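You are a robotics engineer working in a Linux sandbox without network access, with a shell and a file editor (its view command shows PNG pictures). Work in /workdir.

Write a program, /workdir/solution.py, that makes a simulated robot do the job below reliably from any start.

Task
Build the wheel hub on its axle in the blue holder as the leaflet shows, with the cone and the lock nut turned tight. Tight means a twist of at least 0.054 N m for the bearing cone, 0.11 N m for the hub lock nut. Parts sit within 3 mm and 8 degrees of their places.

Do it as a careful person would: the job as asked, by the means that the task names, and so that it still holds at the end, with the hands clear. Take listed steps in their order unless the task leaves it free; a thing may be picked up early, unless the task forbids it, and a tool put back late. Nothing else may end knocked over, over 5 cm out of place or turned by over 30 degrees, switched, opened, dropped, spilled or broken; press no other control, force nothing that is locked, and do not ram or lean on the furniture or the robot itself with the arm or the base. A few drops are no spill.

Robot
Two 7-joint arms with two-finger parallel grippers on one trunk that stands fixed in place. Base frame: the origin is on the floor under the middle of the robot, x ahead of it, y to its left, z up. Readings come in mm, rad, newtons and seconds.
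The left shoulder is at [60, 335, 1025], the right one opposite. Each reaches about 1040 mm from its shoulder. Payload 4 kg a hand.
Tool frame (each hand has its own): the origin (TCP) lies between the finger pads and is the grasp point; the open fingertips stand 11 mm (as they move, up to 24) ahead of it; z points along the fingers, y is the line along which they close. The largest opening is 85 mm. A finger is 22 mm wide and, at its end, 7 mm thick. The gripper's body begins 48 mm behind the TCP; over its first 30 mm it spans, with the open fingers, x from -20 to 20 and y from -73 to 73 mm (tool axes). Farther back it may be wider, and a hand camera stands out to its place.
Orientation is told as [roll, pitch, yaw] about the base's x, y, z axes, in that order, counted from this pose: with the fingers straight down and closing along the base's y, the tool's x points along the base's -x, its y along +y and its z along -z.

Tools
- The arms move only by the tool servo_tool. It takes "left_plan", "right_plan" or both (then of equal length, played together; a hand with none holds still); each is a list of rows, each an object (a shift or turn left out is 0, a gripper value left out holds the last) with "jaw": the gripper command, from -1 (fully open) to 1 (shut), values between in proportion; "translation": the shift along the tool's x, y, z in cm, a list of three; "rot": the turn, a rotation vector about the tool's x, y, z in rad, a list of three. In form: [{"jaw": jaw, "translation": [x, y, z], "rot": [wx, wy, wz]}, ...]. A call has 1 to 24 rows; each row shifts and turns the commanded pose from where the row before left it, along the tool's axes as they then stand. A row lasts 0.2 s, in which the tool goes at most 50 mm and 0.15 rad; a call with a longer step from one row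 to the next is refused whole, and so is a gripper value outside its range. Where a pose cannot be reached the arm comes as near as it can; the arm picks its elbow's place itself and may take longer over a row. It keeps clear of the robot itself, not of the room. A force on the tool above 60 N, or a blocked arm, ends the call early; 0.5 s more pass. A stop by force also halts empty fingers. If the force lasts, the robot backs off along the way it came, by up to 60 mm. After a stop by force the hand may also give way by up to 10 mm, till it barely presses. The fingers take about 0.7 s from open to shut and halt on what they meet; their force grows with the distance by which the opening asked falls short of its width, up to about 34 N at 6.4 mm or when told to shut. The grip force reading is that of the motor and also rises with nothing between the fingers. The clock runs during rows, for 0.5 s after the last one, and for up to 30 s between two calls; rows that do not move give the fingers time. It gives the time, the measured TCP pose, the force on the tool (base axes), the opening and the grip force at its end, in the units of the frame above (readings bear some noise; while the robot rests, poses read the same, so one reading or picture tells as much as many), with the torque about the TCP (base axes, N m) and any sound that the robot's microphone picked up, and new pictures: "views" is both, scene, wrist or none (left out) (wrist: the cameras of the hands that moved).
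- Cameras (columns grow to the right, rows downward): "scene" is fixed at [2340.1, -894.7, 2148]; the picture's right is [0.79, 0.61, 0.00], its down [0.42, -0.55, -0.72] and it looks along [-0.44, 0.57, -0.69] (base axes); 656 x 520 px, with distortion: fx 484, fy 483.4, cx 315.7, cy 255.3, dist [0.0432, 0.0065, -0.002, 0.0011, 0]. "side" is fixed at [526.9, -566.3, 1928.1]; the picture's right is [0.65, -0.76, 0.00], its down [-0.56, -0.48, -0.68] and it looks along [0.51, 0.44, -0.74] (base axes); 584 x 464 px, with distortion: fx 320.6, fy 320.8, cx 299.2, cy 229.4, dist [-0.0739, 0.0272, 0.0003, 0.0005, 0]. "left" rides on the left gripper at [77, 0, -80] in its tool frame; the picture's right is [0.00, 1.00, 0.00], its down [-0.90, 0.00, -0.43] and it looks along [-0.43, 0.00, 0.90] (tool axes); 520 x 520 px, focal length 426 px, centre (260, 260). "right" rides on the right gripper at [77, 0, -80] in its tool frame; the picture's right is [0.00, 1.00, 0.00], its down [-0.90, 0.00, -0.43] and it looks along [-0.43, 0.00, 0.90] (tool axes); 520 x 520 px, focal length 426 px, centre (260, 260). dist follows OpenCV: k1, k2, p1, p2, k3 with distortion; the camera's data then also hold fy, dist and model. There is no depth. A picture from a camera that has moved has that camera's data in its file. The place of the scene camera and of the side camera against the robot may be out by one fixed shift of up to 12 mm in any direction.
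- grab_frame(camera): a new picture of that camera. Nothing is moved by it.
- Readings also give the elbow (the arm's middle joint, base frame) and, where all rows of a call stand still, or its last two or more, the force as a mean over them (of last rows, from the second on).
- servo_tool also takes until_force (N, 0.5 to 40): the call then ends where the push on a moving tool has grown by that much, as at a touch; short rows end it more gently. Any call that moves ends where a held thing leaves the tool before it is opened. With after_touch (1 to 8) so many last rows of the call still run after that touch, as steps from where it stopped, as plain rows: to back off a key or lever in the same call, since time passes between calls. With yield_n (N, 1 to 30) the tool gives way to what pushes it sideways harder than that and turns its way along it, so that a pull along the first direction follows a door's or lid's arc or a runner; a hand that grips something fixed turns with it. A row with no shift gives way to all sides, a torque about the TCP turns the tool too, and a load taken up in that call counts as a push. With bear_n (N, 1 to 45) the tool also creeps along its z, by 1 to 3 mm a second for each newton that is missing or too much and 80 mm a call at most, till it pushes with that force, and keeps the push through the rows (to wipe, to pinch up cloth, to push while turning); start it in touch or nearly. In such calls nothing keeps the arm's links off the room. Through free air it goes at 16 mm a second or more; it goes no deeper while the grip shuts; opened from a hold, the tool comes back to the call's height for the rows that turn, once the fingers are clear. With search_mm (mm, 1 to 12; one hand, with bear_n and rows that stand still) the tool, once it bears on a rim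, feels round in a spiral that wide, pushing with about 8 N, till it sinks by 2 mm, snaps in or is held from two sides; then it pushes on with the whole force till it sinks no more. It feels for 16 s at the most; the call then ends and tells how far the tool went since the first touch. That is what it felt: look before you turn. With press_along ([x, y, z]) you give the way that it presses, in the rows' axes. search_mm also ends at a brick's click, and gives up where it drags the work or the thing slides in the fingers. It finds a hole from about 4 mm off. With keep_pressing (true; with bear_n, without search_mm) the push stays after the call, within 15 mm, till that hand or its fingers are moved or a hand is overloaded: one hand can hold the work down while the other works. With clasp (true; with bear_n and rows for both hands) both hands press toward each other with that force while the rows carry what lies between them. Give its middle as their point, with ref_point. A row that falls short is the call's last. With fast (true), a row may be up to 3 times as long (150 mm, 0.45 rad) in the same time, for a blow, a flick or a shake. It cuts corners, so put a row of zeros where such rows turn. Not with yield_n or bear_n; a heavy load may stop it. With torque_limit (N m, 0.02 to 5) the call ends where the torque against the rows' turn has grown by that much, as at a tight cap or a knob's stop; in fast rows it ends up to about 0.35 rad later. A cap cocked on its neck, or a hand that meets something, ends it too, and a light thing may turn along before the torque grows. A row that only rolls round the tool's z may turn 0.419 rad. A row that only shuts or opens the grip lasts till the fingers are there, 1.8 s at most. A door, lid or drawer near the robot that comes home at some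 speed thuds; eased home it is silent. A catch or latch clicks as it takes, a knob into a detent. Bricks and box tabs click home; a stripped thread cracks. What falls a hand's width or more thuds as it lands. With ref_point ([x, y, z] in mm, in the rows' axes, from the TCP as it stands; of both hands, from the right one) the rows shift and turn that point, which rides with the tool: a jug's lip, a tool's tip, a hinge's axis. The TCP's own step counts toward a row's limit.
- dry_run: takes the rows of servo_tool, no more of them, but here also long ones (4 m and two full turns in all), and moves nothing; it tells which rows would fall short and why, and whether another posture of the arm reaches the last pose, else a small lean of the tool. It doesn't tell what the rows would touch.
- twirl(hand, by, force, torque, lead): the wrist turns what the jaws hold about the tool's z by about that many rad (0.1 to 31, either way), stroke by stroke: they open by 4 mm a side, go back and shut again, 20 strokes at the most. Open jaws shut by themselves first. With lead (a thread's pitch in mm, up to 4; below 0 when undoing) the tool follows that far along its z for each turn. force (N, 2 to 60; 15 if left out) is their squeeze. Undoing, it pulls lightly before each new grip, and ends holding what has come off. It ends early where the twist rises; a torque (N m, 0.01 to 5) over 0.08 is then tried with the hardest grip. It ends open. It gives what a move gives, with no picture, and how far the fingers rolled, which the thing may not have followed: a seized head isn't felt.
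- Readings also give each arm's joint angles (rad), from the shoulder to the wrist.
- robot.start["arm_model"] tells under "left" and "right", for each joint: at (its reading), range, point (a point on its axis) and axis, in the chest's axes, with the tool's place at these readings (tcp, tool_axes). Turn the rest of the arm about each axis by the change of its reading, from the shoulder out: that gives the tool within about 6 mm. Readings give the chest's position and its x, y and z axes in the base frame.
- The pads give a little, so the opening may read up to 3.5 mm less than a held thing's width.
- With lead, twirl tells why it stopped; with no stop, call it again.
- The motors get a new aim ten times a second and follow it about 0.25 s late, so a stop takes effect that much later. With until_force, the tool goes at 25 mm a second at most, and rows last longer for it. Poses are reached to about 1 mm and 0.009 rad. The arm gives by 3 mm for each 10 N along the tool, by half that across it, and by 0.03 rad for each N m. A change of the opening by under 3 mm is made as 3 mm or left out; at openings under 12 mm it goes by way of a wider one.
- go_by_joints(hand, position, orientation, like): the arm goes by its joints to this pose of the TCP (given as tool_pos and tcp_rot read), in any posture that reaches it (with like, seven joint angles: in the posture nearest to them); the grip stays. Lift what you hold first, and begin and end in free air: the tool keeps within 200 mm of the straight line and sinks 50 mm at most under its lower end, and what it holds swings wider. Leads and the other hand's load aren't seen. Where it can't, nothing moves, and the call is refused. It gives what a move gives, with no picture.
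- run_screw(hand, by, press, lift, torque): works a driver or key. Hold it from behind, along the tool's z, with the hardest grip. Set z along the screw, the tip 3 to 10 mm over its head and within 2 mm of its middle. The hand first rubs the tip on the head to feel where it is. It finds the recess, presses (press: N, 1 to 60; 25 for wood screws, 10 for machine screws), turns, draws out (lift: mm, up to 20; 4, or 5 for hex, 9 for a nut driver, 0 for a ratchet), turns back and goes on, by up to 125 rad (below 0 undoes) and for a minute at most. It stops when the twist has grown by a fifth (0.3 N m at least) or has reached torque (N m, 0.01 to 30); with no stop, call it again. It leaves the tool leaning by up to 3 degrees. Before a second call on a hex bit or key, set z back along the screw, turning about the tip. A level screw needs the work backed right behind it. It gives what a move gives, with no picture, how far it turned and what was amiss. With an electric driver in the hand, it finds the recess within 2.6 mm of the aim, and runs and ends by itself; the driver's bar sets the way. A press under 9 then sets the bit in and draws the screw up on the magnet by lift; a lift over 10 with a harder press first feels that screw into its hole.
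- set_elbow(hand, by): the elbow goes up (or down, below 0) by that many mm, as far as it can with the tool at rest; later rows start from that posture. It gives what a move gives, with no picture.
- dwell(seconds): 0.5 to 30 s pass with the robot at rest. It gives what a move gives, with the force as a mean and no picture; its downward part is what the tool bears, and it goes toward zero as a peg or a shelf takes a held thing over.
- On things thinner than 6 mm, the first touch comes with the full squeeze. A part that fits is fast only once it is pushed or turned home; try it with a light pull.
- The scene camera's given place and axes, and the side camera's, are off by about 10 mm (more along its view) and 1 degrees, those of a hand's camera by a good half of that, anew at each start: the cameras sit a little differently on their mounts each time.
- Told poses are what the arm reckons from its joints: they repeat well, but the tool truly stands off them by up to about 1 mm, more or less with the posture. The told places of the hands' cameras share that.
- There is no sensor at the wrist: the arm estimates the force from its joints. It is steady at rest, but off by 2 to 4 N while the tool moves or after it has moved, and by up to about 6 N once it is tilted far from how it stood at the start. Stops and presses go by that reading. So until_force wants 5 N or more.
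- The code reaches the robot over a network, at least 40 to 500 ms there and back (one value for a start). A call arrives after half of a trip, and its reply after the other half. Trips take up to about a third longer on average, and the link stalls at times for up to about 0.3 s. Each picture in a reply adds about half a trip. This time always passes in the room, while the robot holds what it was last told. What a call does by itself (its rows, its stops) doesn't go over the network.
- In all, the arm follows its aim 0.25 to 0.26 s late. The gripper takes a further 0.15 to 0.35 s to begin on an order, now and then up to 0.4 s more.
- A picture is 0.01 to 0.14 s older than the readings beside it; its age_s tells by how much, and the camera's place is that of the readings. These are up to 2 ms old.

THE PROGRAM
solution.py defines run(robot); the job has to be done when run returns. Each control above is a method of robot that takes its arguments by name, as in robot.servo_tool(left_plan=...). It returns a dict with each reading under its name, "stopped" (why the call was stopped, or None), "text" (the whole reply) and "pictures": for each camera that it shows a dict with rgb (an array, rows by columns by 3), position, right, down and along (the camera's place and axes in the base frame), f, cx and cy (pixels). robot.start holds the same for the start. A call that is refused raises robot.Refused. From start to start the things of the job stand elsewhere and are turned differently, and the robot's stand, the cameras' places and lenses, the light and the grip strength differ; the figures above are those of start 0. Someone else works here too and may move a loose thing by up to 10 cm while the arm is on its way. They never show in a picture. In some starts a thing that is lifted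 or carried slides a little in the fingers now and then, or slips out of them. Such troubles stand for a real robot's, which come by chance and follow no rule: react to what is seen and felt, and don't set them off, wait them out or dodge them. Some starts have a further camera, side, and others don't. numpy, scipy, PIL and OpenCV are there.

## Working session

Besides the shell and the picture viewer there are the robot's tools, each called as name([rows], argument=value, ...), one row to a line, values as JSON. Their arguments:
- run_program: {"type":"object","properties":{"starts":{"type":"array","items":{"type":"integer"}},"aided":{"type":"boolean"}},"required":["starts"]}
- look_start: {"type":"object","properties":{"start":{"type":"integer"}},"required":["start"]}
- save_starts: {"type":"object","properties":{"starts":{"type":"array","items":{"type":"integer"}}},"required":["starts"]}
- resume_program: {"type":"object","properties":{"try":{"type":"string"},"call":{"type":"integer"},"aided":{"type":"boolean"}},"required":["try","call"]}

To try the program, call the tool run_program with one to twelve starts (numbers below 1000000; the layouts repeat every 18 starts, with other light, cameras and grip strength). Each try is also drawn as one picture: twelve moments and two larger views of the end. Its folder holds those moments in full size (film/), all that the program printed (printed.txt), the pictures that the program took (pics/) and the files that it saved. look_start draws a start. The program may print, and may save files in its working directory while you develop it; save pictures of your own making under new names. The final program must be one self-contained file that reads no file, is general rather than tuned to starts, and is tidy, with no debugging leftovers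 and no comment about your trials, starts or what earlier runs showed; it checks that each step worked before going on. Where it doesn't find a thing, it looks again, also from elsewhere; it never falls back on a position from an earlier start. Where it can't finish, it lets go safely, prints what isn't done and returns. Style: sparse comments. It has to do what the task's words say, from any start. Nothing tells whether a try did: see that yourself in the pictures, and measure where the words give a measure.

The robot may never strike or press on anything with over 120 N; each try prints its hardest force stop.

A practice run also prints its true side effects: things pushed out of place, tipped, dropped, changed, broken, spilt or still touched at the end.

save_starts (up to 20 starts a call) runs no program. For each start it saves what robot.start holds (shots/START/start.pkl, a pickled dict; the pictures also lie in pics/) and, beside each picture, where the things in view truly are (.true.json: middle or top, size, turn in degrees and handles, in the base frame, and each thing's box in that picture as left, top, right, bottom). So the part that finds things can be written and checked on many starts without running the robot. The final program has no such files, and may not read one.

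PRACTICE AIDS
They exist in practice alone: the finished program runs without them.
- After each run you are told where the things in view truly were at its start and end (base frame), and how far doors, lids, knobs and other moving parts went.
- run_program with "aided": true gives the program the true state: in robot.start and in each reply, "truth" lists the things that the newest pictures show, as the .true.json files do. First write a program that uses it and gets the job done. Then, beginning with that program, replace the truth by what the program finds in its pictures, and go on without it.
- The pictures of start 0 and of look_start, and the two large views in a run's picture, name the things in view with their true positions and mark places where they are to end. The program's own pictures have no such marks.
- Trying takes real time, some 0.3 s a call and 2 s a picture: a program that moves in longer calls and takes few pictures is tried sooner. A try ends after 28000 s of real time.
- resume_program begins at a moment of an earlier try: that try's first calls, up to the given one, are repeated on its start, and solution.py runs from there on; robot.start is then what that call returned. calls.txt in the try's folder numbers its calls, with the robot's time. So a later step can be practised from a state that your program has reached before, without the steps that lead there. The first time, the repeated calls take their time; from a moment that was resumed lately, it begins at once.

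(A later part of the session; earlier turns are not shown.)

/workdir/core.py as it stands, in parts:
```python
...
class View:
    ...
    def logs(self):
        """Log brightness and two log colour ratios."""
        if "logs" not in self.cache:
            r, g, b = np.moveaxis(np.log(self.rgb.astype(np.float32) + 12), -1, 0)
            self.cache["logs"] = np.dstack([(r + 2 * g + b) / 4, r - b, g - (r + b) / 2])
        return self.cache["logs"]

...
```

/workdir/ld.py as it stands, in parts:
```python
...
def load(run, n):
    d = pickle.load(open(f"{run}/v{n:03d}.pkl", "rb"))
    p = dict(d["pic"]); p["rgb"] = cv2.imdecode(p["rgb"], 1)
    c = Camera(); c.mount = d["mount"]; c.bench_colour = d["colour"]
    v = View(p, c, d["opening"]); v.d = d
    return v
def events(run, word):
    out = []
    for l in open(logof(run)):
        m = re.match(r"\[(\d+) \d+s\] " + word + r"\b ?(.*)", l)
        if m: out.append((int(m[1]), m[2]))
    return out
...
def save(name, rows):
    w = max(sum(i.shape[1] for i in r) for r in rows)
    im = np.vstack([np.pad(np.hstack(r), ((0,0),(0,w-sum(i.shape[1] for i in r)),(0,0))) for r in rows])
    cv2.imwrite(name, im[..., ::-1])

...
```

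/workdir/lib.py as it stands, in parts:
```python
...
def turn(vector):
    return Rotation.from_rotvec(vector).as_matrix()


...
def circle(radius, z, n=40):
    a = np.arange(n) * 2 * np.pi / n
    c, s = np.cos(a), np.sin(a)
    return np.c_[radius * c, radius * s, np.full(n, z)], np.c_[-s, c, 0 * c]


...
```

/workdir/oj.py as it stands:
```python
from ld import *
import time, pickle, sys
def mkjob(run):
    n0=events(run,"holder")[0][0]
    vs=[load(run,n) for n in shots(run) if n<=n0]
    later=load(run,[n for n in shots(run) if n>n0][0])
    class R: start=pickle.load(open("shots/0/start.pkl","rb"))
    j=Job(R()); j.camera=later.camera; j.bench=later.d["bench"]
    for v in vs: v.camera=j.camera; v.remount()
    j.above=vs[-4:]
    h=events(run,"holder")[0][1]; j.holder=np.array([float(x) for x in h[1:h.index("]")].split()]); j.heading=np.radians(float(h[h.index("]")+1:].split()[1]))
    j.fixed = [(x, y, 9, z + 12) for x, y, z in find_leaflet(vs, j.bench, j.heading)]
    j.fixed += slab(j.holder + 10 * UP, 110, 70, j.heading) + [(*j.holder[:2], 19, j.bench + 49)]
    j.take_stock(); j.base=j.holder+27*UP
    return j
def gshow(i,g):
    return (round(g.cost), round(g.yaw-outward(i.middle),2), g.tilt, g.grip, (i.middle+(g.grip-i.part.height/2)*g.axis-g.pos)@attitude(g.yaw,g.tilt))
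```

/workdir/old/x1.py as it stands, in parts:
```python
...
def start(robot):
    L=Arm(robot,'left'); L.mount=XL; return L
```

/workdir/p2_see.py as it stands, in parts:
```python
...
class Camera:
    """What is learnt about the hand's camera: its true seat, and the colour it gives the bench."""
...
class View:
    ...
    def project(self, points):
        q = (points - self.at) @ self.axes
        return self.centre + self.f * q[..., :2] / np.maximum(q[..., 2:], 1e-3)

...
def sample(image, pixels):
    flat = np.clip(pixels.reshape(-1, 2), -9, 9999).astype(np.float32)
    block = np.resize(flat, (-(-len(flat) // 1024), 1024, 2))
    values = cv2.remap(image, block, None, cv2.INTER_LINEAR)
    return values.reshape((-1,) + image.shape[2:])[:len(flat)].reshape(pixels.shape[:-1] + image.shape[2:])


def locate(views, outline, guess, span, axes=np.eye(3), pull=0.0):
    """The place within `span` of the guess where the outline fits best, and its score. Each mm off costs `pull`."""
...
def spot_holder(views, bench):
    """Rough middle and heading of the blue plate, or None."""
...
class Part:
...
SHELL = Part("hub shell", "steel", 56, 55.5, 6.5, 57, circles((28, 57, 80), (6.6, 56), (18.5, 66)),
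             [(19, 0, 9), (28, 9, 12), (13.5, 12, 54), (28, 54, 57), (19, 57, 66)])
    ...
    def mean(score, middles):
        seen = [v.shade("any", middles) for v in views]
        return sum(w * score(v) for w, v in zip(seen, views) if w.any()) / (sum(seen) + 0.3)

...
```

```bash
cd /workdir; sed -n '/TESTDROP/,$p' runs/034_start4012/log.txt | grep -v "cand" | sed 's/  */ /g' | cut -c1-150 | head -130
```

```text
[97 170s] TESTDROP ball cage 0.56
[98 171s] TEXT ['heard: thud']
[99 174s] SLIP ball cage [644.06 43.78 892.19] [-18.5 -36.53 115.7 ] 0
[104 183s] T ball cage [707.0, 64.0, 760.0] -116.0 151 [748.0, 772.0]
[110 192s] stock [('ball cage', [681.0, -112.0, 770.0]), ('ball cage', [705.0, 64.0, 756.0]), ('hub shell', [724.0, 155.0, 782.0]), ('dust ring', [620
[117 207s] lies ball cage 1.697 [ 680.98 -112.15 770.47] [-0.06 -0.01 1. ]
[117 207s] close ball cage [ 681.13 -112. 771. ] True
[117 207s] grip 0.0 -3.419 0.0 0.47 [0. 0. 1.] 3.5 [-3. 0. 18.03]
[123 217s] down [-0.17 -0.81 -0.33] None
[124 219s] took 27.2
[127 225s] T ball cage [632.0, 104.0, 948.0] -79.0 0 [945.0, 952.0]
[127 225s] T hub parts board [682.0, -113.0, 762.0] -75.0 0 [750.0, 774.0]
[127 225s] hold ball cage 0.471 0.0 [ 0.38 -0.9 -1.2 ] 27.2
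[131 233s] lower [0.04 0.12 0.11] 136.105 False
[132 237s] lower [-0.14 0.02 1.81] 60.805 False
[133 241s] lower [ 0.88 -0.18 1.51] 46.005 False
[139 249s] T ball cage [664.0, 80.0, 823.0] -82.0 3 [819.0, 827.0]
[141 252s] change 0.966
[141 252s] tip [ 0.55 0.15 145.6 ] 0.564
[141 252s] seen ball cage [-0.18 -0.15 2. ] 0.485
[148 261s] lies hub shell 1.372 [724.55 154.72 783.06] [-0.01 0. 1. ]
[148 261s] close hub shell [724.2 154.37 782.5 ] True
[148 261s] grip 0.0 -21.131 0.0 0.47 [0. 0. 1.] 55.5 [-3. 0. 7.89]
[155 276s] down [0.17 0.2 0.71] None
[156 278s] took 54.1
[160 285s] T hub shell [628.0, 97.0, 977.0] -69.0 0 [943.0, 1010.0]
[160 285s] hold hub shell 0.269 -0.04 [ 1.26 -0.14 0.29] 54.1
[163 296s] lower [ 0.67 -0.28 -0.14] 131.858 False
[164 300s] lower [ 0.06 0.44 -0.44] 51.256 False
[165 304s] lower [ 0.69 -0.12 9.36] 46.558 True
[166 308s] wiggle [ 1.86 -0.73 39.76] None
[172 317s] T hub shell [664.0, 79.0, 850.0] -69.0 1 [816.0, 883.0]
[172 317s] T ball cage [664.0, 80.0, 823.0] -80.0 1 [819.0, 827.0]
[172 317s] T dust ring [665.0, 79.0, 817.0] -38.0 0 [814.0, 819.0]
[174 320s] change 0.47
[174 320s] tip [ 1.05 -0.5 143.8 ] 0.505
[174 320s] seen hub shell [ 0.33 -0.31 0.5 ] 0.454
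[182 331s] lies ball cage 1.305 [705.16 63.93 757.28] [ 0.5 -0.01 0.87]
[182 331s] close ball cage [705.16 63.93 757.28] True
[191 349s] SHORT [-0.48 0.21 -4. ] 0.004 -0.008 [ 0.57 0.72 -0.19 0.91 0.15 1.06 -0.07]
[192 349s] stock [('dust ring', [620.0, -76.0, 769.0]), ('bearing cone', [770.0, -167.0, 770.0]), ('brass spacer', [645.0, -173.0, 769.0]), ('lock nut
[192 349s] search ball cage 1.079 [686.92 333.64 764.77] [-0.99 -0.12 -0.02]
[199 367s] lies ball cage 0.945 [688.87 334.16 764.37] [ 0.99 0.11 -0.13]
[199 367s] close ball cage [688.87 334.16 764.37] True
[209 383s] search ball cage 1.384 [687.21 363.94 771.06] [ 0.97 0.17 -0.19]
[216 397s] lies ball cage 0.967 [684.98 362.57 764.65] [ 0.98 0.14 -0.16]
[216 397s] close ball cage [684.98 362.57 764.65] True
[225 412s] search ball cage 0.922 [ 782.87 -168.73 755.46] [-0.23 0.34 -0.91]
[231 424s] SHORT [-3.68 9.65 1.49] -0.007 0.01 [ 0.57 1.45 -0.3 0.05 0.24 1.17 0.12]
[232 424s] lies ball cage 0.489 [ 767.11 -179.16 755.8 ] [ 0.38 -0.24 0.89]
[232 424s] close ball cage [ 767.11 -179.16 755.8 ] False
[242 444s] stock [('dust ring', [620.0, -77.0, 769.0]), ('brass spacer', [645.0, -174.0, 769.0]), ('lock nut', [694.0, -161.0, 770.0])]
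[242 444s] search ball cage 0.964 [679.35 385.3 764.42] [-0.99 -0.15 -0.02]
[249 462s] lies ball cage 0.904 [680.46 393.79 764.43] [ 0.99 0.11 -0.13]
[249 462s] close ball cage [680.46 393.79 764.43] True
[259 478s] search ball cage 1.464 [705.06 64.37 759.06] [ 0.53 -0.01 0.85]
[267 492s] lies ball cage 1.19 [705.44 64.12 759.67] [ 0.59 -0.08 0.8 ]
[267 492s] close ball cage [705.44 64.12 759.67] True
[276 509s] search ball cage 1.096 [684.53 333.47 764.48] [0.96 0.13 0.26]
[283 523s] lies ball cage 0.875 [688.95 334.17 764.74] [-0.99 -0.11 0.13]
[283 523s] close ball cage [688.95 334.17 764.74] False
[292 538s] stock [('dust ring', [620.0, -77.0, 769.0]), ('brass spacer', [645.0, -173.0, 769.0]), ('lock nut', [693.0, -161.0, 771.0])]
[292 538s] search ball cage 0.983 [682.91 361.67 764.64] [0.99 0.15 0.03]
[299 556s] lies ball cage 0.927 [685.3 359.79 764.55] [ 0.98 0.13 -0.13]
[299 556s] close ball cage [685.3 359.79 764.55] True
[309 572s] search ball cage 1.04 [ 770.15 -172.92 765.5 ] [-0.75 -0.05 -0.66]
[315 583s] SHORT [-3.04 4.03 -0.84] 0.009 0.003 [ 0.64 1.44 -0.2 0.04 0.29 1.21 -0.23]
[316 583s] lies ball cage 0.937 [ 771.29 -168.12 770.44] [ 0.75 -0.46 -0.46]
[316 583s] close ball cage [ 771.29 -168.12 770.44] True
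[316 583s] grip 36.43 -4.425 0.064 0.9 [-0.75 0.46 0.46] 3.5 [-4. -0. 18.03]
[320 593s] down [-0.38 -0.27 0.82] None
[321 595s] missed 20.8
[330 608s] lies ball cage 0.953 [ 771.78 -169.17 769.61] [ 0.74 -0.55 -0.39]
[330 608s] close ball cage [ 771.78 -169.17 769.61] True
[330 608s] grip 133.976 -5.665 -0.021 0.9 [-0.74 0.55 0.39] 3.5 [-4. 0. 18.03]
[335 619s] down [ 0.27 -0.66 -0.15] None
[336 621s] missed 20.8
[341 628s] T bearing cone [771.0, -169.0, 771.0] 137.0 0 [760.0, 782.0]
[345 634s] lies ball cage 0.93 [ 771. -169.83 770.21] [ 0.68 -0.62 -0.39]
[345 634s] close ball cage [ 771. -169.83 770.21] True
[345 634s] grip 202.867 -6.541 -0.521 0.9 [-0.68 0.62 0.39] 3.5 [-7. -0. 18.03]
[349 644s] down [ 0.2 -1.14 -0.1 ] None
[350 646s] missed 20.8
[355 654s] T bearing cone [770.0, -169.0, 771.0] 136.0 0 [760.0, 782.0]
[359 660s] lies ball cage 0.945 [ 770.51 -170.22 769.57] [-0.75 0.52 0.4 ]
[359 660s] close ball cage [ 770.51 -170.22 769.57] True
[359 660s] grip 239.675 -1.483 0.668 0.9 [-0.75 0.52 0.4 ] 3.5 [-4. -0. 18.03]
[365 673s] down [-0.09 0.8 -0.41] None
[366 676s] missed 20.3
[369 682s] END 628.116 [-0.16 0.14 -0.92 0.02 -0.06 -0.04 -1.24] [1.03 1.45 0.62 2.01 0.48 1.5 0.76] 615
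```

```bash
cd /workdir; cat > t16.py <<'EOF'
from oj import *
def fitshell(v,foot,part_axes,part,dz=0,outline=None):
    grip=part.grip; pinch=foot+part_axes[:,2]*(grip+dz); fits=[]
    for pitch in 0.04*np.arange(-15,16):
        axes=turn([0,pitch,0])@part_axes
        guess=v.tcp+v.tool_axes@(pinch-axes[:,2]*grip)
        place,fit=locate([v],outline or part.rims_from,guess,[6,1.2,6],v.tool_axes@axes,pull=0.015)
        fits.append((fit-0.25*min(abs(pitch),0.25),fit,pitch,place-guess))
    b=max(fits,key=lambda f:f[0]); return b[1],b[2],b[3],np.median([f[1] for f in fits]),fits[0][1],fits[-1][1]
run="runs/034_start4003"
for n in (131,155,180,206):
    v=load(run,n); print(n,fitshell(v,v.d["foot"],v.d["part_axes"],SHELL,-6.5))
for run in sorted(glob.glob("runs/03[234]_*")):
    for n,t in events(run,"hold hub shell")[:1]:
        v=load(run,n); print(run,t[:6],fitshell(v,v.d["foot"],v.d["part_axes"],SHELL))
EOF
python3 t16.py
```

```text
131 (np.float64(0.21192613500824814), np.float64(-0.04), array([ 2.13,  0.03, -0.69]), np.float64(0.17280688549359152), np.float64(0.16030391248508907), np.float64(0.0962242642153343))
155 (np.float64(0.22418228651418626), np.float64(0.0), array([ 0.97, -0.22, -0.2 ]), np.float64(0.18798951003469622), np.float64(0.12756272450607764), np.float64(0.10665870063246796))
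180 (np.float64(0.23626612620982576), np.float64(0.0), array([-0.15,  0.03,  0.  ]), np.float64(0.19501130604229072), np.float64(0.13498904778128348), np.float64(0.10774751595465985))
206 (np.float64(0.23311471248505825), np.float64(0.0), array([-1.01, -0.59,  0.  ]), np.float64(0.19470807922543543), np.float64(0.13905319977777417), np.float64(0.10455430087381518))
runs/032_start1008 0.298  (np.float64(0.2982765862891462), np.float64(0.0), array([-0.27, -0.26,  0.2 ]), np.float64(0.18697117837904653), np.float64(0.17354921861765726), np.float64(0.1264271357129388))
runs/032_start2020 0.284  (np.float64(0.2842506963780151), np.float64(0.0), array([-1.14,  0.38, -0.35]), np.float64(0.210502981240986), np.float64(0.1660550737772614), np.float64(0.1489102829835699))
runs/032_start2022 0.267  (np.float64(0.26694991964761206), np.float64(0.0), array([ 1.75, -0.75,  1.3 ]), np.float64(0.1680298057983028), np.float64(0.1317647636598289), np.float64(0.10870444302850726))
runs/032_start2025 0.241  (np.float64(0.241146487615702), np.float64(0.0), array([ 0.4 , -0.71,  0.8 ]), np.float64(0.1739712435307636), np.float64(0.11032946910819674), np.float64(0.11583336287443191))
runs/032_start2027 0.323  (np.float64(0.32322750030171027), np.float64(0.0), array([ 0. , -0. ,  0.3]), np.float64(0.23219480342821475), np.float64(0.15471582318689847), np.float64(0.1430363110187749))
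runs/032_start2028 0.315  (np.float64(0.3154172183303844), np.float64(0.0), array([ 0.18, -0.33,  0.65]), np.float64(0.23309888524126557), np.float64(0.1779707446866645), np.float64(0.16725456962071128))
runs/033_start3006 0.191  (np.float64(0.19134375257860625), np.float64(0.0), array([ 0.47, -0.03, -0.6 ]), np.float64(0.10263579419345295), np.float64(0.03686727863130307), np.float64(0.11985299602175532))
runs/033_start3007 0.32 0 (np.float64(0.32028405886607403), np.float64(0.0), array([-0.18,  0.8 ,  0.5 ]), np.float64(0.22188697144722105), np.float64(0.17985671071307116), np.float64(0.1483732860792726))
runs/033_start3009 0.276  (np.float64(0.2762751606519461), np.float64(0.0), array([ 0.32, -0.14,  0.5 ]), np.float64(0.18938984616493001), np.float64(0.15839309656619202), np.float64(0.13816969295371154))
runs/033_start3014 0.289  (np.float64(0.28906590267445514), np.float64(0.0), array([-0.35, -0.04,  0.65]), np.float64(0.24962872814895537), np.float64(0.19204129314244947), np.float64(0.18789014970695694))
runs/033_start3020 0.372  (np.float64(0.37229415532851284), np.float64(0.0), array([0.83, 0.93, 0.56]), np.float64(0.2182012559577562), np.float64(0.12935731574015416), np.float64(0.1923095904326185))
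runs/033_start3022 0.242  (np.float64(0.2419838822260283), np.float64(0.04), array([-0.36, -0.6 , -0.83]), np.float64(0.13769274977818668), np.float64(0.10483162978936335), np.float64(0.10550673381300357))
runs/033_start3023 0.271  (np.float64(0.27073712129239014), np.float64(0.0), array([-0.34, -0.94,  0.6 ]), np.float64(0.19779318770478738), np.float64(0.14927034123637173), np.float64(0.13792049514077664))
runs/034_start4000 0.262  (np.float64(0.2618187612202333), np.float64(0.04), array([ 0.14, -0.57,  0.72]), np.float64(0.20684651876200813), np.float64(0.15018468146959518), np.float64(0.13499148932842037))
runs/034_start4003 0.161  (np.float64(0.1610274527022007), np.float64(0.04), array([ 2.1 ,  0.54, -2.04]), np.float64(0.13931609285558044), np.float64(0.1219656265454821), np.float64(0.08938166544355552))
runs/034_start4009 0.273  (np.float64(0.27256949052663076), np.float64(0.0), array([-0.61, -0.42,  0.15]), np.float64(0.18910789905266054), np.float64(0.1388640609516357), np.float64(0.09922308437985293))
runs/034_start4010 0.329  (np.float64(0.3288946256215938), np.float64(0.0), array([ 0.87,  1.86, -0.45]), np.float64(0.18735122804489393), np.float64(0.11063184318735034), np.float64(0.16662144104697024))
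runs/034_start4012 0.269  (np.float64(0.26900544240972246), np.float64(-0.04), array([ 1.26, -0.14,  0.29]), np.float64(0.19420109844213082), np.float64(0.16426351496187994), np.float64(0.12577650652620953))
runs/034_start4013 0.171  (np.float64(0.17081438653197709), np.float64(0.0), array([ 1.07, -0.88,  1.01]), np.float64(0.09360371571207608), np.float64(0.06010660201534406), np.float64(0.09324794426240357))
```

save_starts(starts=[5000,5001,5002,5003,5004,5005,5006,5007,5008,5009,5010,5011,5012,5013,5014,5015,5016,5017,5018,5019])

```text
shots/5000: start.pkl, pics/000_scene.true.json, pics/000_right.true.json, pics/000_left.true.json, pics/000_side.true.json
shots/5001: start.pkl, pics/000_scene.true.json, pics/000_right.true.json, pics/000_left.true.json, pics/000_side.true.json
shots/5002: start.pkl, pics/000_scene.true.json, pics/000_right.true.json, pics/000_left.true.json, pics/000_side.true.json
shots/5003: start.pkl, pics/000_scene.true.json, pics/000_right.true.json, pics/000_left.true.json, pics/000_side.true.json
shots/5004: start.pkl, pics/000_scene.true.json, pics/000_right.true.json, pics/000_left.true.json, pics/000_side.true.json
shots/5005: start.pkl, pics/000_scene.true.json, pics/000_right.true.json, pics/000_left.true.json, pics/000_side.true.json
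shots/5006: start.pkl, pics/000_scene.true.json, pics/000_right.true.json, pics/000_left.true.json, pics/000_side.true.json
shots/5007: start.pkl, pics/000_scene.true.json, pics/000_right.true.json, pics/000_left.true.json, pics/000_side.true.json
shots/5008: start.pkl, pics/000_scene.true.json, pics/000_right.true.json, pics/000_left.true.json, pics/000_side.true.json
shots/5009: start.pkl, pics/000_scene.true.json, pics/000_right.true.json, pics/000_left.true.json, pics/000_side.true.json
shots/5010: start.pkl, pics/000_scene.true.json, pics/000_right.true.json, pics/000_left.true.json, pics/000_side.true.json
shots/5011: start.pkl, pics/000_scene.true.json, pics/000_right.true.json, pics/000_left.true.json, pics/000_side.true.json
shots/5012: start.pkl, pics/000_scene.true.json, pics/000_right.true.json, pics/000_left.true.json, pics/000_side.true.json
shots/5013: start.pkl, pics/000_scene.true.json, pics/000_right.true.json, pics/000_left.true.json, pics/000_side.true.json
shots/5014: start.pkl, pics/000_scene.true.json, pics/000_right.true.json, pics/000_left.true.json, pics/000_side.true.json
shots/5015: start.pkl, pics/000_scene.true.json, pics/000_right.true.json, pics/000_left.true.json, pics/000_side.true.json
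shots/5016: start.pkl, pics/000_scene.true.json, pics/000_right.true.json, pics/000_left.true.json, pics/000_side.true.json
shots/5017: start.pkl, pics/000_scene.true.json, pics/000_right.true.json, pics/000_left.true.json, pics/000_side.true.json
shots/5018: start.pkl, pics/000_scene.true.json, pics/000_right.true.json, pics/000_left.true.json, pics/000_side.true.json
shots/5019: start.pkl, pics/000_scene.true.json, pics/000_right.true.json, pics/000_left.true.json, pics/000_side.true.json
```

save_starts(starts=[5020,5021,5022,5023,5024,5025,5026,5027,5028,5029,5030,5031,5032,5033,5034,5035,5036,5037,5038,5039])

```text
shots/5020: start.pkl, pics/000_scene.true.json, pics/000_right.true.json, pics/000_left.true.json, pics/000_side.true.json
shots/5021: start.pkl, pics/000_scene.true.json, pics/000_right.true.json, pics/000_left.true.json, pics/000_side.true.json
shots/5022: start.pkl, pics/000_scene.true.json, pics/000_right.true.json, pics/000_left.true.json, pics/000_side.true.json
shots/5023: start.pkl, pics/000_scene.true.json, pics/000_right.true.json, pics/000_left.true.json, pics/000_side.true.json
shots/5024: start.pkl, pics/000_scene.true.json, pics/000_right.true.json, pics/000_left.true.json, pics/000_side.true.json
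shots/5025: start.pkl, pics/000_scene.true.json, pics/000_right.true.json, pics/000_left.true.json, pics/000_side.true.json
shots/5026: start.pkl, pics/000_scene.true.json, pics/000_right.true.json, pics/000_left.true.json, pics/000_side.true.json
shots/5027: start.pkl, pics/000_scene.true.json, pics/000_right.true.json, pics/000_left.true.json, pics/000_side.true.json
shots/5028: start.pkl, pics/000_scene.true.json, pics/000_right.true.json, pics/000_left.true.json, pics/000_side.true.json
shots/5029: start.pkl, pics/000_scene.true.json, pics/000_right.true.json, pics/000_left.true.json, pics/000_side.true.json
shots/5030: start.pkl, pics/000_scene.true.json, pics/000_right.true.json, pics/000_left.true.json, pics/000_side.true.json
shots/5031: start.pkl, pics/000_scene.true.json, pics/000_right.true.json, pics/000_left.true.json, pics/000_side.true.json
shots/5032: start.pkl, pics/000_scene.true.json, pics/000_right.true.json, pics/000_left.true.json, pics/000_side.true.json
shots/5033: start.pkl, pics/000_scene.true.json, pics/000_right.true.json, pics/000_left.true.json, pics/000_side.true.json
shots/5034: start.pkl, pics/000_scene.true.json, pics/000_right.true.json, pics/000_left.true.json, pics/000_side.true.json
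shots/5035: start.pkl, pics/000_scene.true.json, pics/000_right.true.json, pics/000_left.true.json, pics/000_side.true.json
shots/5036: start.pkl, pics/000_scene.true.json, pics/000_right.true.json, pics/000_left.true.json, pics/000_side.true.json
shots/5037: start.pkl, pics/000_scene.true.json, pics/000_right.true.json, pics/000_left.true.json, pics/000_side.true.json
shots/5038: start.pkl, pics/000_scene.true.json, pics/000_right.true.json, pics/000_left.true.json, pics/000_side.true.json
shots/5039: start.pkl, pics/000_scene.true.json, pics/000_right.true.json, pics/000_left.true.json, pics/000_side.true.json
```

save_starts(starts=[5040,5041,5042,5043,5044,5045,5046,5047,5048,5049,5050,5051,5052,5053,5054,5055,5056,5057,5058,5059])

```text
shots/5040: start.pkl, pics/000_scene.true.json, pics/000_right.true.json, pics/000_left.true.json, pics/000_side.true.json
shots/5041: start.pkl, pics/000_scene.true.json, pics/000_right.true.json, pics/000_left.true.json, pics/000_side.true.json
shots/5042: start.pkl, pics/000_scene.true.json, pics/000_right.true.json, pics/000_left.true.json, pics/000_side.true.json
shots/5043: start.pkl, pics/000_scene.true.json, pics/000_right.true.json, pics/000_left.true.json, pics/000_side.true.json
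shots/5044: start.pkl, pics/000_scene.true.json, pics/000_right.true.json, pics/000_left.true.json, pics/000_side.true.json
shots/5045: start.pkl, pics/000_scene.true.json, pics/000_right.true.json, pics/000_left.true.json, pics/000_side.true.json
shots/5046: start.pkl, pics/000_scene.true.json, pics/000_right.true.json, pics/000_left.true.json, pics/000_side.true.json
shots/5047: start.pkl, pics/000_scene.true.json, pics/000_right.true.json, pics/000_left.true.json, pics/000_side.true.json
shots/5048: start.pkl, pics/000_scene.true.json, pics/000_right.true.json, pics/000_left.true.json, pics/000_side.true.json
shots/5049: start.pkl, pics/000_scene.true.json, pics/000_right.true.json, pics/000_left.true.json, pics/000_side.true.json
shots/5050: start.pkl, pics/000_scene.true.json, pics/000_right.true.json, pics/000_left.true.json, pics/000_side.true.json
shots/5051: start.pkl, pics/000_scene.true.json, pics/000_right.true.json, pics/000_left.true.json, pics/000_side.true.json
shots/5052: start.pkl, pics/000_scene.true.json, pics/000_right.true.json, pics/000_left.true.json, pics/000_side.true.json
shots/5053: start.pkl, pics/000_scene.true.json, pics/000_right.true.json, pics/000_left.true.json, pics/000_side.true.json
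shots/5054: start.pkl, pics/000_scene.true.json, pics/000_right.true.json, pics/000_left.true.json, pics/000_side.true.json
shots/5055: start.pkl, pics/000_scene.true.json, pics/000_right.true.json, pics/000_left.true.json, pics/000_side.true.json
shots/5056: start.pkl, pics/000_scene.true.json, pics/000_right.true.json, pics/000_left.true.json, pics/000_side.true.json
shots/5057: start.pkl, pics/000_scene.true.json, pics/000_right.true.json, pics/000_left.true.json, pics/000_side.true.json
shots/5058: start.pkl, pics/000_scene.true.json, pics/000_right.true.json, pics/000_left.true.json, pics/000_side.true.json
shots/5059: start.pkl, pics/000_scene.true.json, pics/000_right.true.json, pics/000_left.true.json, pics/000_side.true.json
```

save_starts(starts=[5060,5061,5062,5063,5064,5065,5066,5067,5068,5069,5070,5071,5072,5073,5074,5075,5076,5077,5078,5079])

```text
shots/5060: start.pkl, pics/000_scene.true.json, pics/000_right.true.json, pics/000_left.true.json, pics/000_side.true.json
shots/5061: start.pkl, pics/000_scene.true.json, pics/000_right.true.json, pics/000_left.true.json, pics/000_side.true.json
shots/5062: start.pkl, pics/000_scene.true.json, pics/000_right.true.json, pics/000_left.true.json, pics/000_side.true.json
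shots/5063: start.pkl, pics/000_scene.true.json, pics/000_right.true.json, pics/000_left.true.json, pics/000_side.true.json
shots/5064: start.pkl, pics/000_scene.true.json, pics/000_right.true.json, pics/000_left.true.json, pics/000_side.true.json
shots/5065: start.pkl, pics/000_scene.true.json, pics/000_right.true.json, pics/000_left.true.json, pics/000_side.true.json
shots/5066: start.pkl, pics/000_scene.true.json, pics/000_right.true.json, pics/000_left.true.json, pics/000_side.true.json
shots/5067: start.pkl, pics/000_scene.true.json, pics/000_right.true.json, pics/000_left.true.json, pics/000_side.true.json
shots/5068: start.pkl, pics/000_scene.true.json, pics/000_right.true.json, pics/000_left.true.json, pics/000_side.true.json
shots/5069: start.pkl, pics/000_scene.true.json, pics/000_right.true.json, pics/000_left.true.json, pics/000_side.true.json
shots/5070: start.pkl, pics/000_scene.true.json, pics/000_right.true.json, pics/000_left.true.json, pics/000_side.true.json
shots/5071: start.pkl, pics/000_scene.true.json, pics/000_right.true.json, pics/000_left.true.json, pics/000_side.true.json
shots/5072: start.pkl, pics/000_scene.true.json, pics/000_right.true.json, pics/000_left.true.json, pics/000_side.true.json
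shots/5073: start.pkl, pics/000_scene.true.json, pics/000_right.true.json, pics/000_left.true.json, pics/000_side.true.json
shots/5074: start.pkl, pics/000_scene.true.json, pics/000_right.true.json, pics/000_left.true.json, pics/000_side.true.json
shots/5075: start.pkl, pics/000_scene.true.json, pics/000_right.true.json, pics/000_left.true.json, pics/000_side.true.json
shots/5076: start.pkl, pics/000_scene.true.json, pics/000_right.true.json, pics/000_left.true.json, pics/000_side.true.json
shots/5077: start.pkl, pics/000_scene.true.json, pics/000_right.true.json, pics/000_left.true.json, pics/000_side.true.json
shots/5078: start.pkl, pics/000_scene.true.json, pics/000_right.true.json, pics/000_left.true.json, pics/000_side.true.json
shots/5079: start.pkl, pics/000_scene.true.json, pics/000_right.true.json, pics/000_left.true.json, pics/000_side.true.json
```

save_starts(starts=[5080,5081,5082,5083,5084,5085,5086,5087,5088,5089,5090,5091,5092,5093,5094,5095,5096,5097,5098,4003])

```text
shots/5080: start.pkl, pics/000_scene.true.json, pics/000_right.true.json, pics/000_left.true.json, pics/000_side.true.json
shots/5081: start.pkl, pics/000_scene.true.json, pics/000_right.true.json, pics/000_left.true.json, pics/000_side.true.json
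shots/5082: start.pkl, pics/000_scene.true.json, pics/000_right.true.json, pics/000_left.true.json, pics/000_side.true.json
shots/5083: start.pkl, pics/000_scene.true.json, pics/000_right.true.json, pics/000_left.true.json, pics/000_side.true.json
shots/5084: start.pkl, pics/000_scene.true.json, pics/000_right.true.json, pics/000_left.true.json, pics/000_side.true.json
shots/5085: start.pkl, pics/000_scene.true.json, pics/000_right.true.json, pics/000_left.true.json, pics/000_side.true.json
shots/5086: start.pkl, pics/000_scene.true.json, pics/000_right.true.json, pics/000_left.true.json, pics/000_side.true.json
shots/5087: start.pkl, pics/000_scene.true.json, pics/000_right.true.json, pics/000_left.true.json, pics/000_side.true.json
shots/5088: start.pkl, pics/000_scene.true.json, pics/000_right.true.json, pics/000_left.true.json, pics/000_side.true.json
shots/5089: start.pkl, pics/000_scene.true.json, pics/000_right.true.json, pics/000_left.true.json, pics/000_side.true.json
shots/5090: start.pkl, pics/000_scene.true.json, pics/000_right.true.json, pics/000_left.true.json, pics/000_side.true.json
shots/5091: start.pkl, pics/000_scene.true.json, pics/000_right.true.json, pics/000_left.true.json, pics/000_side.true.json
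shots/5092: start.pkl, pics/000_scene.true.json, pics/000_right.true.json, pics/000_left.true.json, pics/000_side.true.json
shots/5093: start.pkl, pics/000_scene.true.json, pics/000_right.true.json, pics/000_left.true.json, pics/000_side.true.json
shots/5094: start.pkl, pics/000_scene.true.json, pics/000_right.true.json, pics/000_left.true.json, pics/000_side.true.json
shots/5095: start.pkl, pics/000_scene.true.json, pics/000_right.true.json, pics/000_left.true.json, pics/000_side.true.json
shots/5096: start.pkl, pics/000_scene.true.json, pics/000_right.true.json, pics/000_left.true.json, pics/000_side.true.json
shots/5097: start.pkl, pics/000_scene.true.json, pics/000_right.true.json, pics/000_left.true.json, pics/000_side.true.json
shots/5098: start.pkl, pics/000_scene.true.json, pics/000_right.true.json, pics/000_left.true.json, pics/000_side.true.json
shots/4003: start.pkl, pics/000_scene.true.json, pics/000_right.true.json, pics/000_left.true.json, pics/000_side.true.json
```

```bash
cd /workdir; cat > t17.py <<'EOF'
# camera traits of each saved start, and whether the holder is spotted in the first picture
from ld import *
import os, json
rows=[]
for s in sorted(os.listdir("shots"),key=int):
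    d=pickle.load(open(f"shots/{s}/start.pkl","rb"))
    v=View(d["pictures"]["left"],Camera(),d["left_opening"])
    g=v.logs[...,0]
    m=lambda b: np.percentile(np.hypot(*[cv2.Sobel(cv2.GaussianBlur(g,(0,0),b),-1,i,1-i) for i in (0,1)]),99.7)
    sharp=m(0.5)/m(2.0)
    grey=cv2.cvtColor(v.rgb,cv2.COLOR_RGB2GRAY).astype(np.float32)
    noise=np.median(np.abs(cv2.filter2D(grey,-1,np.array([[1,-2,1],[-2,4,-2],[1,-2,1]],np.float32))))/6/0.6745
    px=v.logs[v.clear>0]; b=px[(px[:,1]>0.15)&(px[:,0]>4.5)]
    col=np.median(b,0) if len(b)>2000 else np.full(3,np.nan)
    h=spot_holder([v],750.)
    rows.append((int(s),int(s)%18,sharp,noise,*col,v.f,(v.rgb.max(-1)>252).mean(),np.nan if h is None else h[0][0],np.nan if h is None else h[0][1]))
R=np.array(rows); np.save("traits.npy",R)
for k,n in ((2,"sharp"),(3,"noise"),(4,"light"),(5,"warm"),(6,"green"),(7,"f"),(8,"clipped")):
    ok=R[~np.isnan(R[:,k])]; o=ok[np.argsort(ok[:,k])]
    print(n,"low",[(int(r[0]),round(float(r[k]),2)) for r in o[:6]],"med",round(float(np.median(o[:,k])),2),"high",[(int(r[0]),round(float(r[k]),2)) for r in o[-6:]])
print(R[R[:,0]==4003])
print("holder seen",(~np.isnan(R[:,9])).sum(),len(R)); print(sorted({(int(r[1]),int(round(r[9],-1)),int(round(r[10],-1))) for r in R if not np.isnan(r[9])}))
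EOF
python3 t17.py
```

```text
sharp low [(11, 1.68), (5085, 1.7), (4003, 1.73), (5031, 1.74), (5066, 1.76), (5008, 1.77)] med 2.14 high [(5035, 2.69), (5065, 2.71), (5014, 2.73), (5073, 2.89), (5059, 2.9), (8, 2.96)]
noise low [(7, 0.49), (5, 0.49), (11, 0.49), (5007, 0.49), (5008, 0.49), (5004, 0.49)] med 0.74 high [(5089, 1.24), (5045, 1.24), (5056, 1.24), (5077, 1.24), (5083, 1.24), (5073, 1.48)]
light low [(5065, 4.74), (17, 4.77), (8, 4.82), (5028, 4.84), (5009, 4.86), (5027, 4.87)] med 5.09 high [(14, 5.24), (5061, 5.24), (5096, 5.25), (5092, 5.25), (5017, 5.27), (5040, 5.28)]
warm low [(5016, 0.26), (1, 0.3), (5096, 0.3), (5040, 0.31), (5051, 0.31), (12, 0.31)] med 0.4 high [(11, 0.53), (5013, 0.54), (5073, 0.55), (5055, 0.55), (5005, 0.6), (5049, 0.7)]
green low [(5049, -0.0), (5078, 0.01), (5073, 0.01), (5000, 0.01), (5027, 0.01), (5042, 0.01)] med 0.03 high [(5032, 0.06), (5074, 0.06), (5082, 0.06), (5018, 0.06), (5033, 0.06), (5076, 0.06)]
f low [(0, 426.0), (1, 426.0), (2, 426.0), (3, 426.0), (4, 426.0), (5, 426.0)] med 426.0 high [(5093, 426.0), (5094, 426.0), (5095, 426.0), (5096, 426.0), (5097, 426.0), (5098, 426.0)]
clipped low [(3, 0.0), (4, 0.0), (4003, 0.0), (5011, 0.0), (5001, 0.0), (5003, 0.0)] med 0.0 high [(13, 0.09), (5017, 0.1), (5014, 0.1), (11, 0.12), (5063, 0.12), (5075, 0.19)]
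[[4003.      7.      1.73    0.99    4.97    0.53    0.04  426.      0.    481.94  454.62]]
holder seen 117 118
[(0, 660, 90), (0, 670, 70), (0, 670, 80), (0, 670, 90), (0, 680, 80), (1, 450, 490), (1, 450, 500), (2, 660, 130), (2, 670, 130), (3, 670, 80), (3, 680, 80), (4, 660, 130), (4, 670, 130), (4, 680, 130), (5, 660, 80), (5, 670, 80), (5, 680, 80), (6, 660, 80), (6, 660, 90), (6, 670, 80), (7, 480, 450), (7, 480, 460), (8, 660, 80), (8, 670, 70), (8, 670, 80), (8, 670, 90), (8, 680, 80), (9, 660, 70), (9, 660, 80), (9, 670, 70), (9, 670, 90), (10, 660, 70), (10, 670, 80), (10, 670, 90), (10, 680, 80), (11, 660, 80), (11, 670, 70), (11, 670, 80), (12, 660, 80), (12, 660, 90), (12, 670, 80), (12, 670, 90), (13, 470, 460), (13, 480, 460), (13, 490, 450), (13, 490, 460), (14, 440, 490), (14, 450, 480), (14, 450, 490), (14, 460, 490), (15, 440, 490), (15, 440, 500), (15, 450, 490), (15, 450, 500), (16, 660, 80), (16, 660, 90), (16, 670, 80), (16, 670, 90), (17, 660, 80), (17, 660, 90), (17, 670, 70), (17, 670, 80)]
```

```bash
cd /workdir; cat > t18.py <<'EOF'
from ld import *
R=np.load("traits.npy"); print(R[np.isnan(R[:,9])])
ims=[];vals=[]
for r in R:
    d=pickle.load(open(f"shots/{int(r[0])}/start.pkl","rb")); v=View(d["pictures"]["left"],Camera(),d["left_opening"])
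    if not np.isnan(r[9]):
        p=np.array([r[9],r[10],760.]); w=sample(v.logs[...,1],v.project(p+circle(28,0,24)[0])); vals.append((round(float(np.median(w)),2),int(r[0])))
print(sorted(vals)[:5],sorted(vals)[-8:])
sel=[int(x) for x in R[np.isnan(R[:,9])][:,0]]+[5049,5005,5085,5073,5065,5075,5016]
for s in sel[:8]:
    d=pickle.load(open(f"shots/{s}/start.pkl","rb")); im=cv2.resize(d["pictures"]["left"]["rgb"],(400,400)); cv2.putText(im,str(s),(5,25),0,0.8,(255,255,0),2); ims.append(im)
save("v/a.png",[ims[:4],ims[4:]])
EOF
python3 t18.py
```

```text
[[5049.      9.      2.57    0.99    4.98    0.7    -0.    426.      0.04     nan     nan]]
[(-0.77, 5016), (-0.77, 5047), (-0.76, 5096), (-0.75, 3), (-0.75, 5051)] [(-0.51, 5041), (-0.51, 5090), (-0.5, 13), (-0.48, 4003), (-0.48, 5003), (-0.48, 5013), (-0.48, 5073), (-0.41, 5005)]
```

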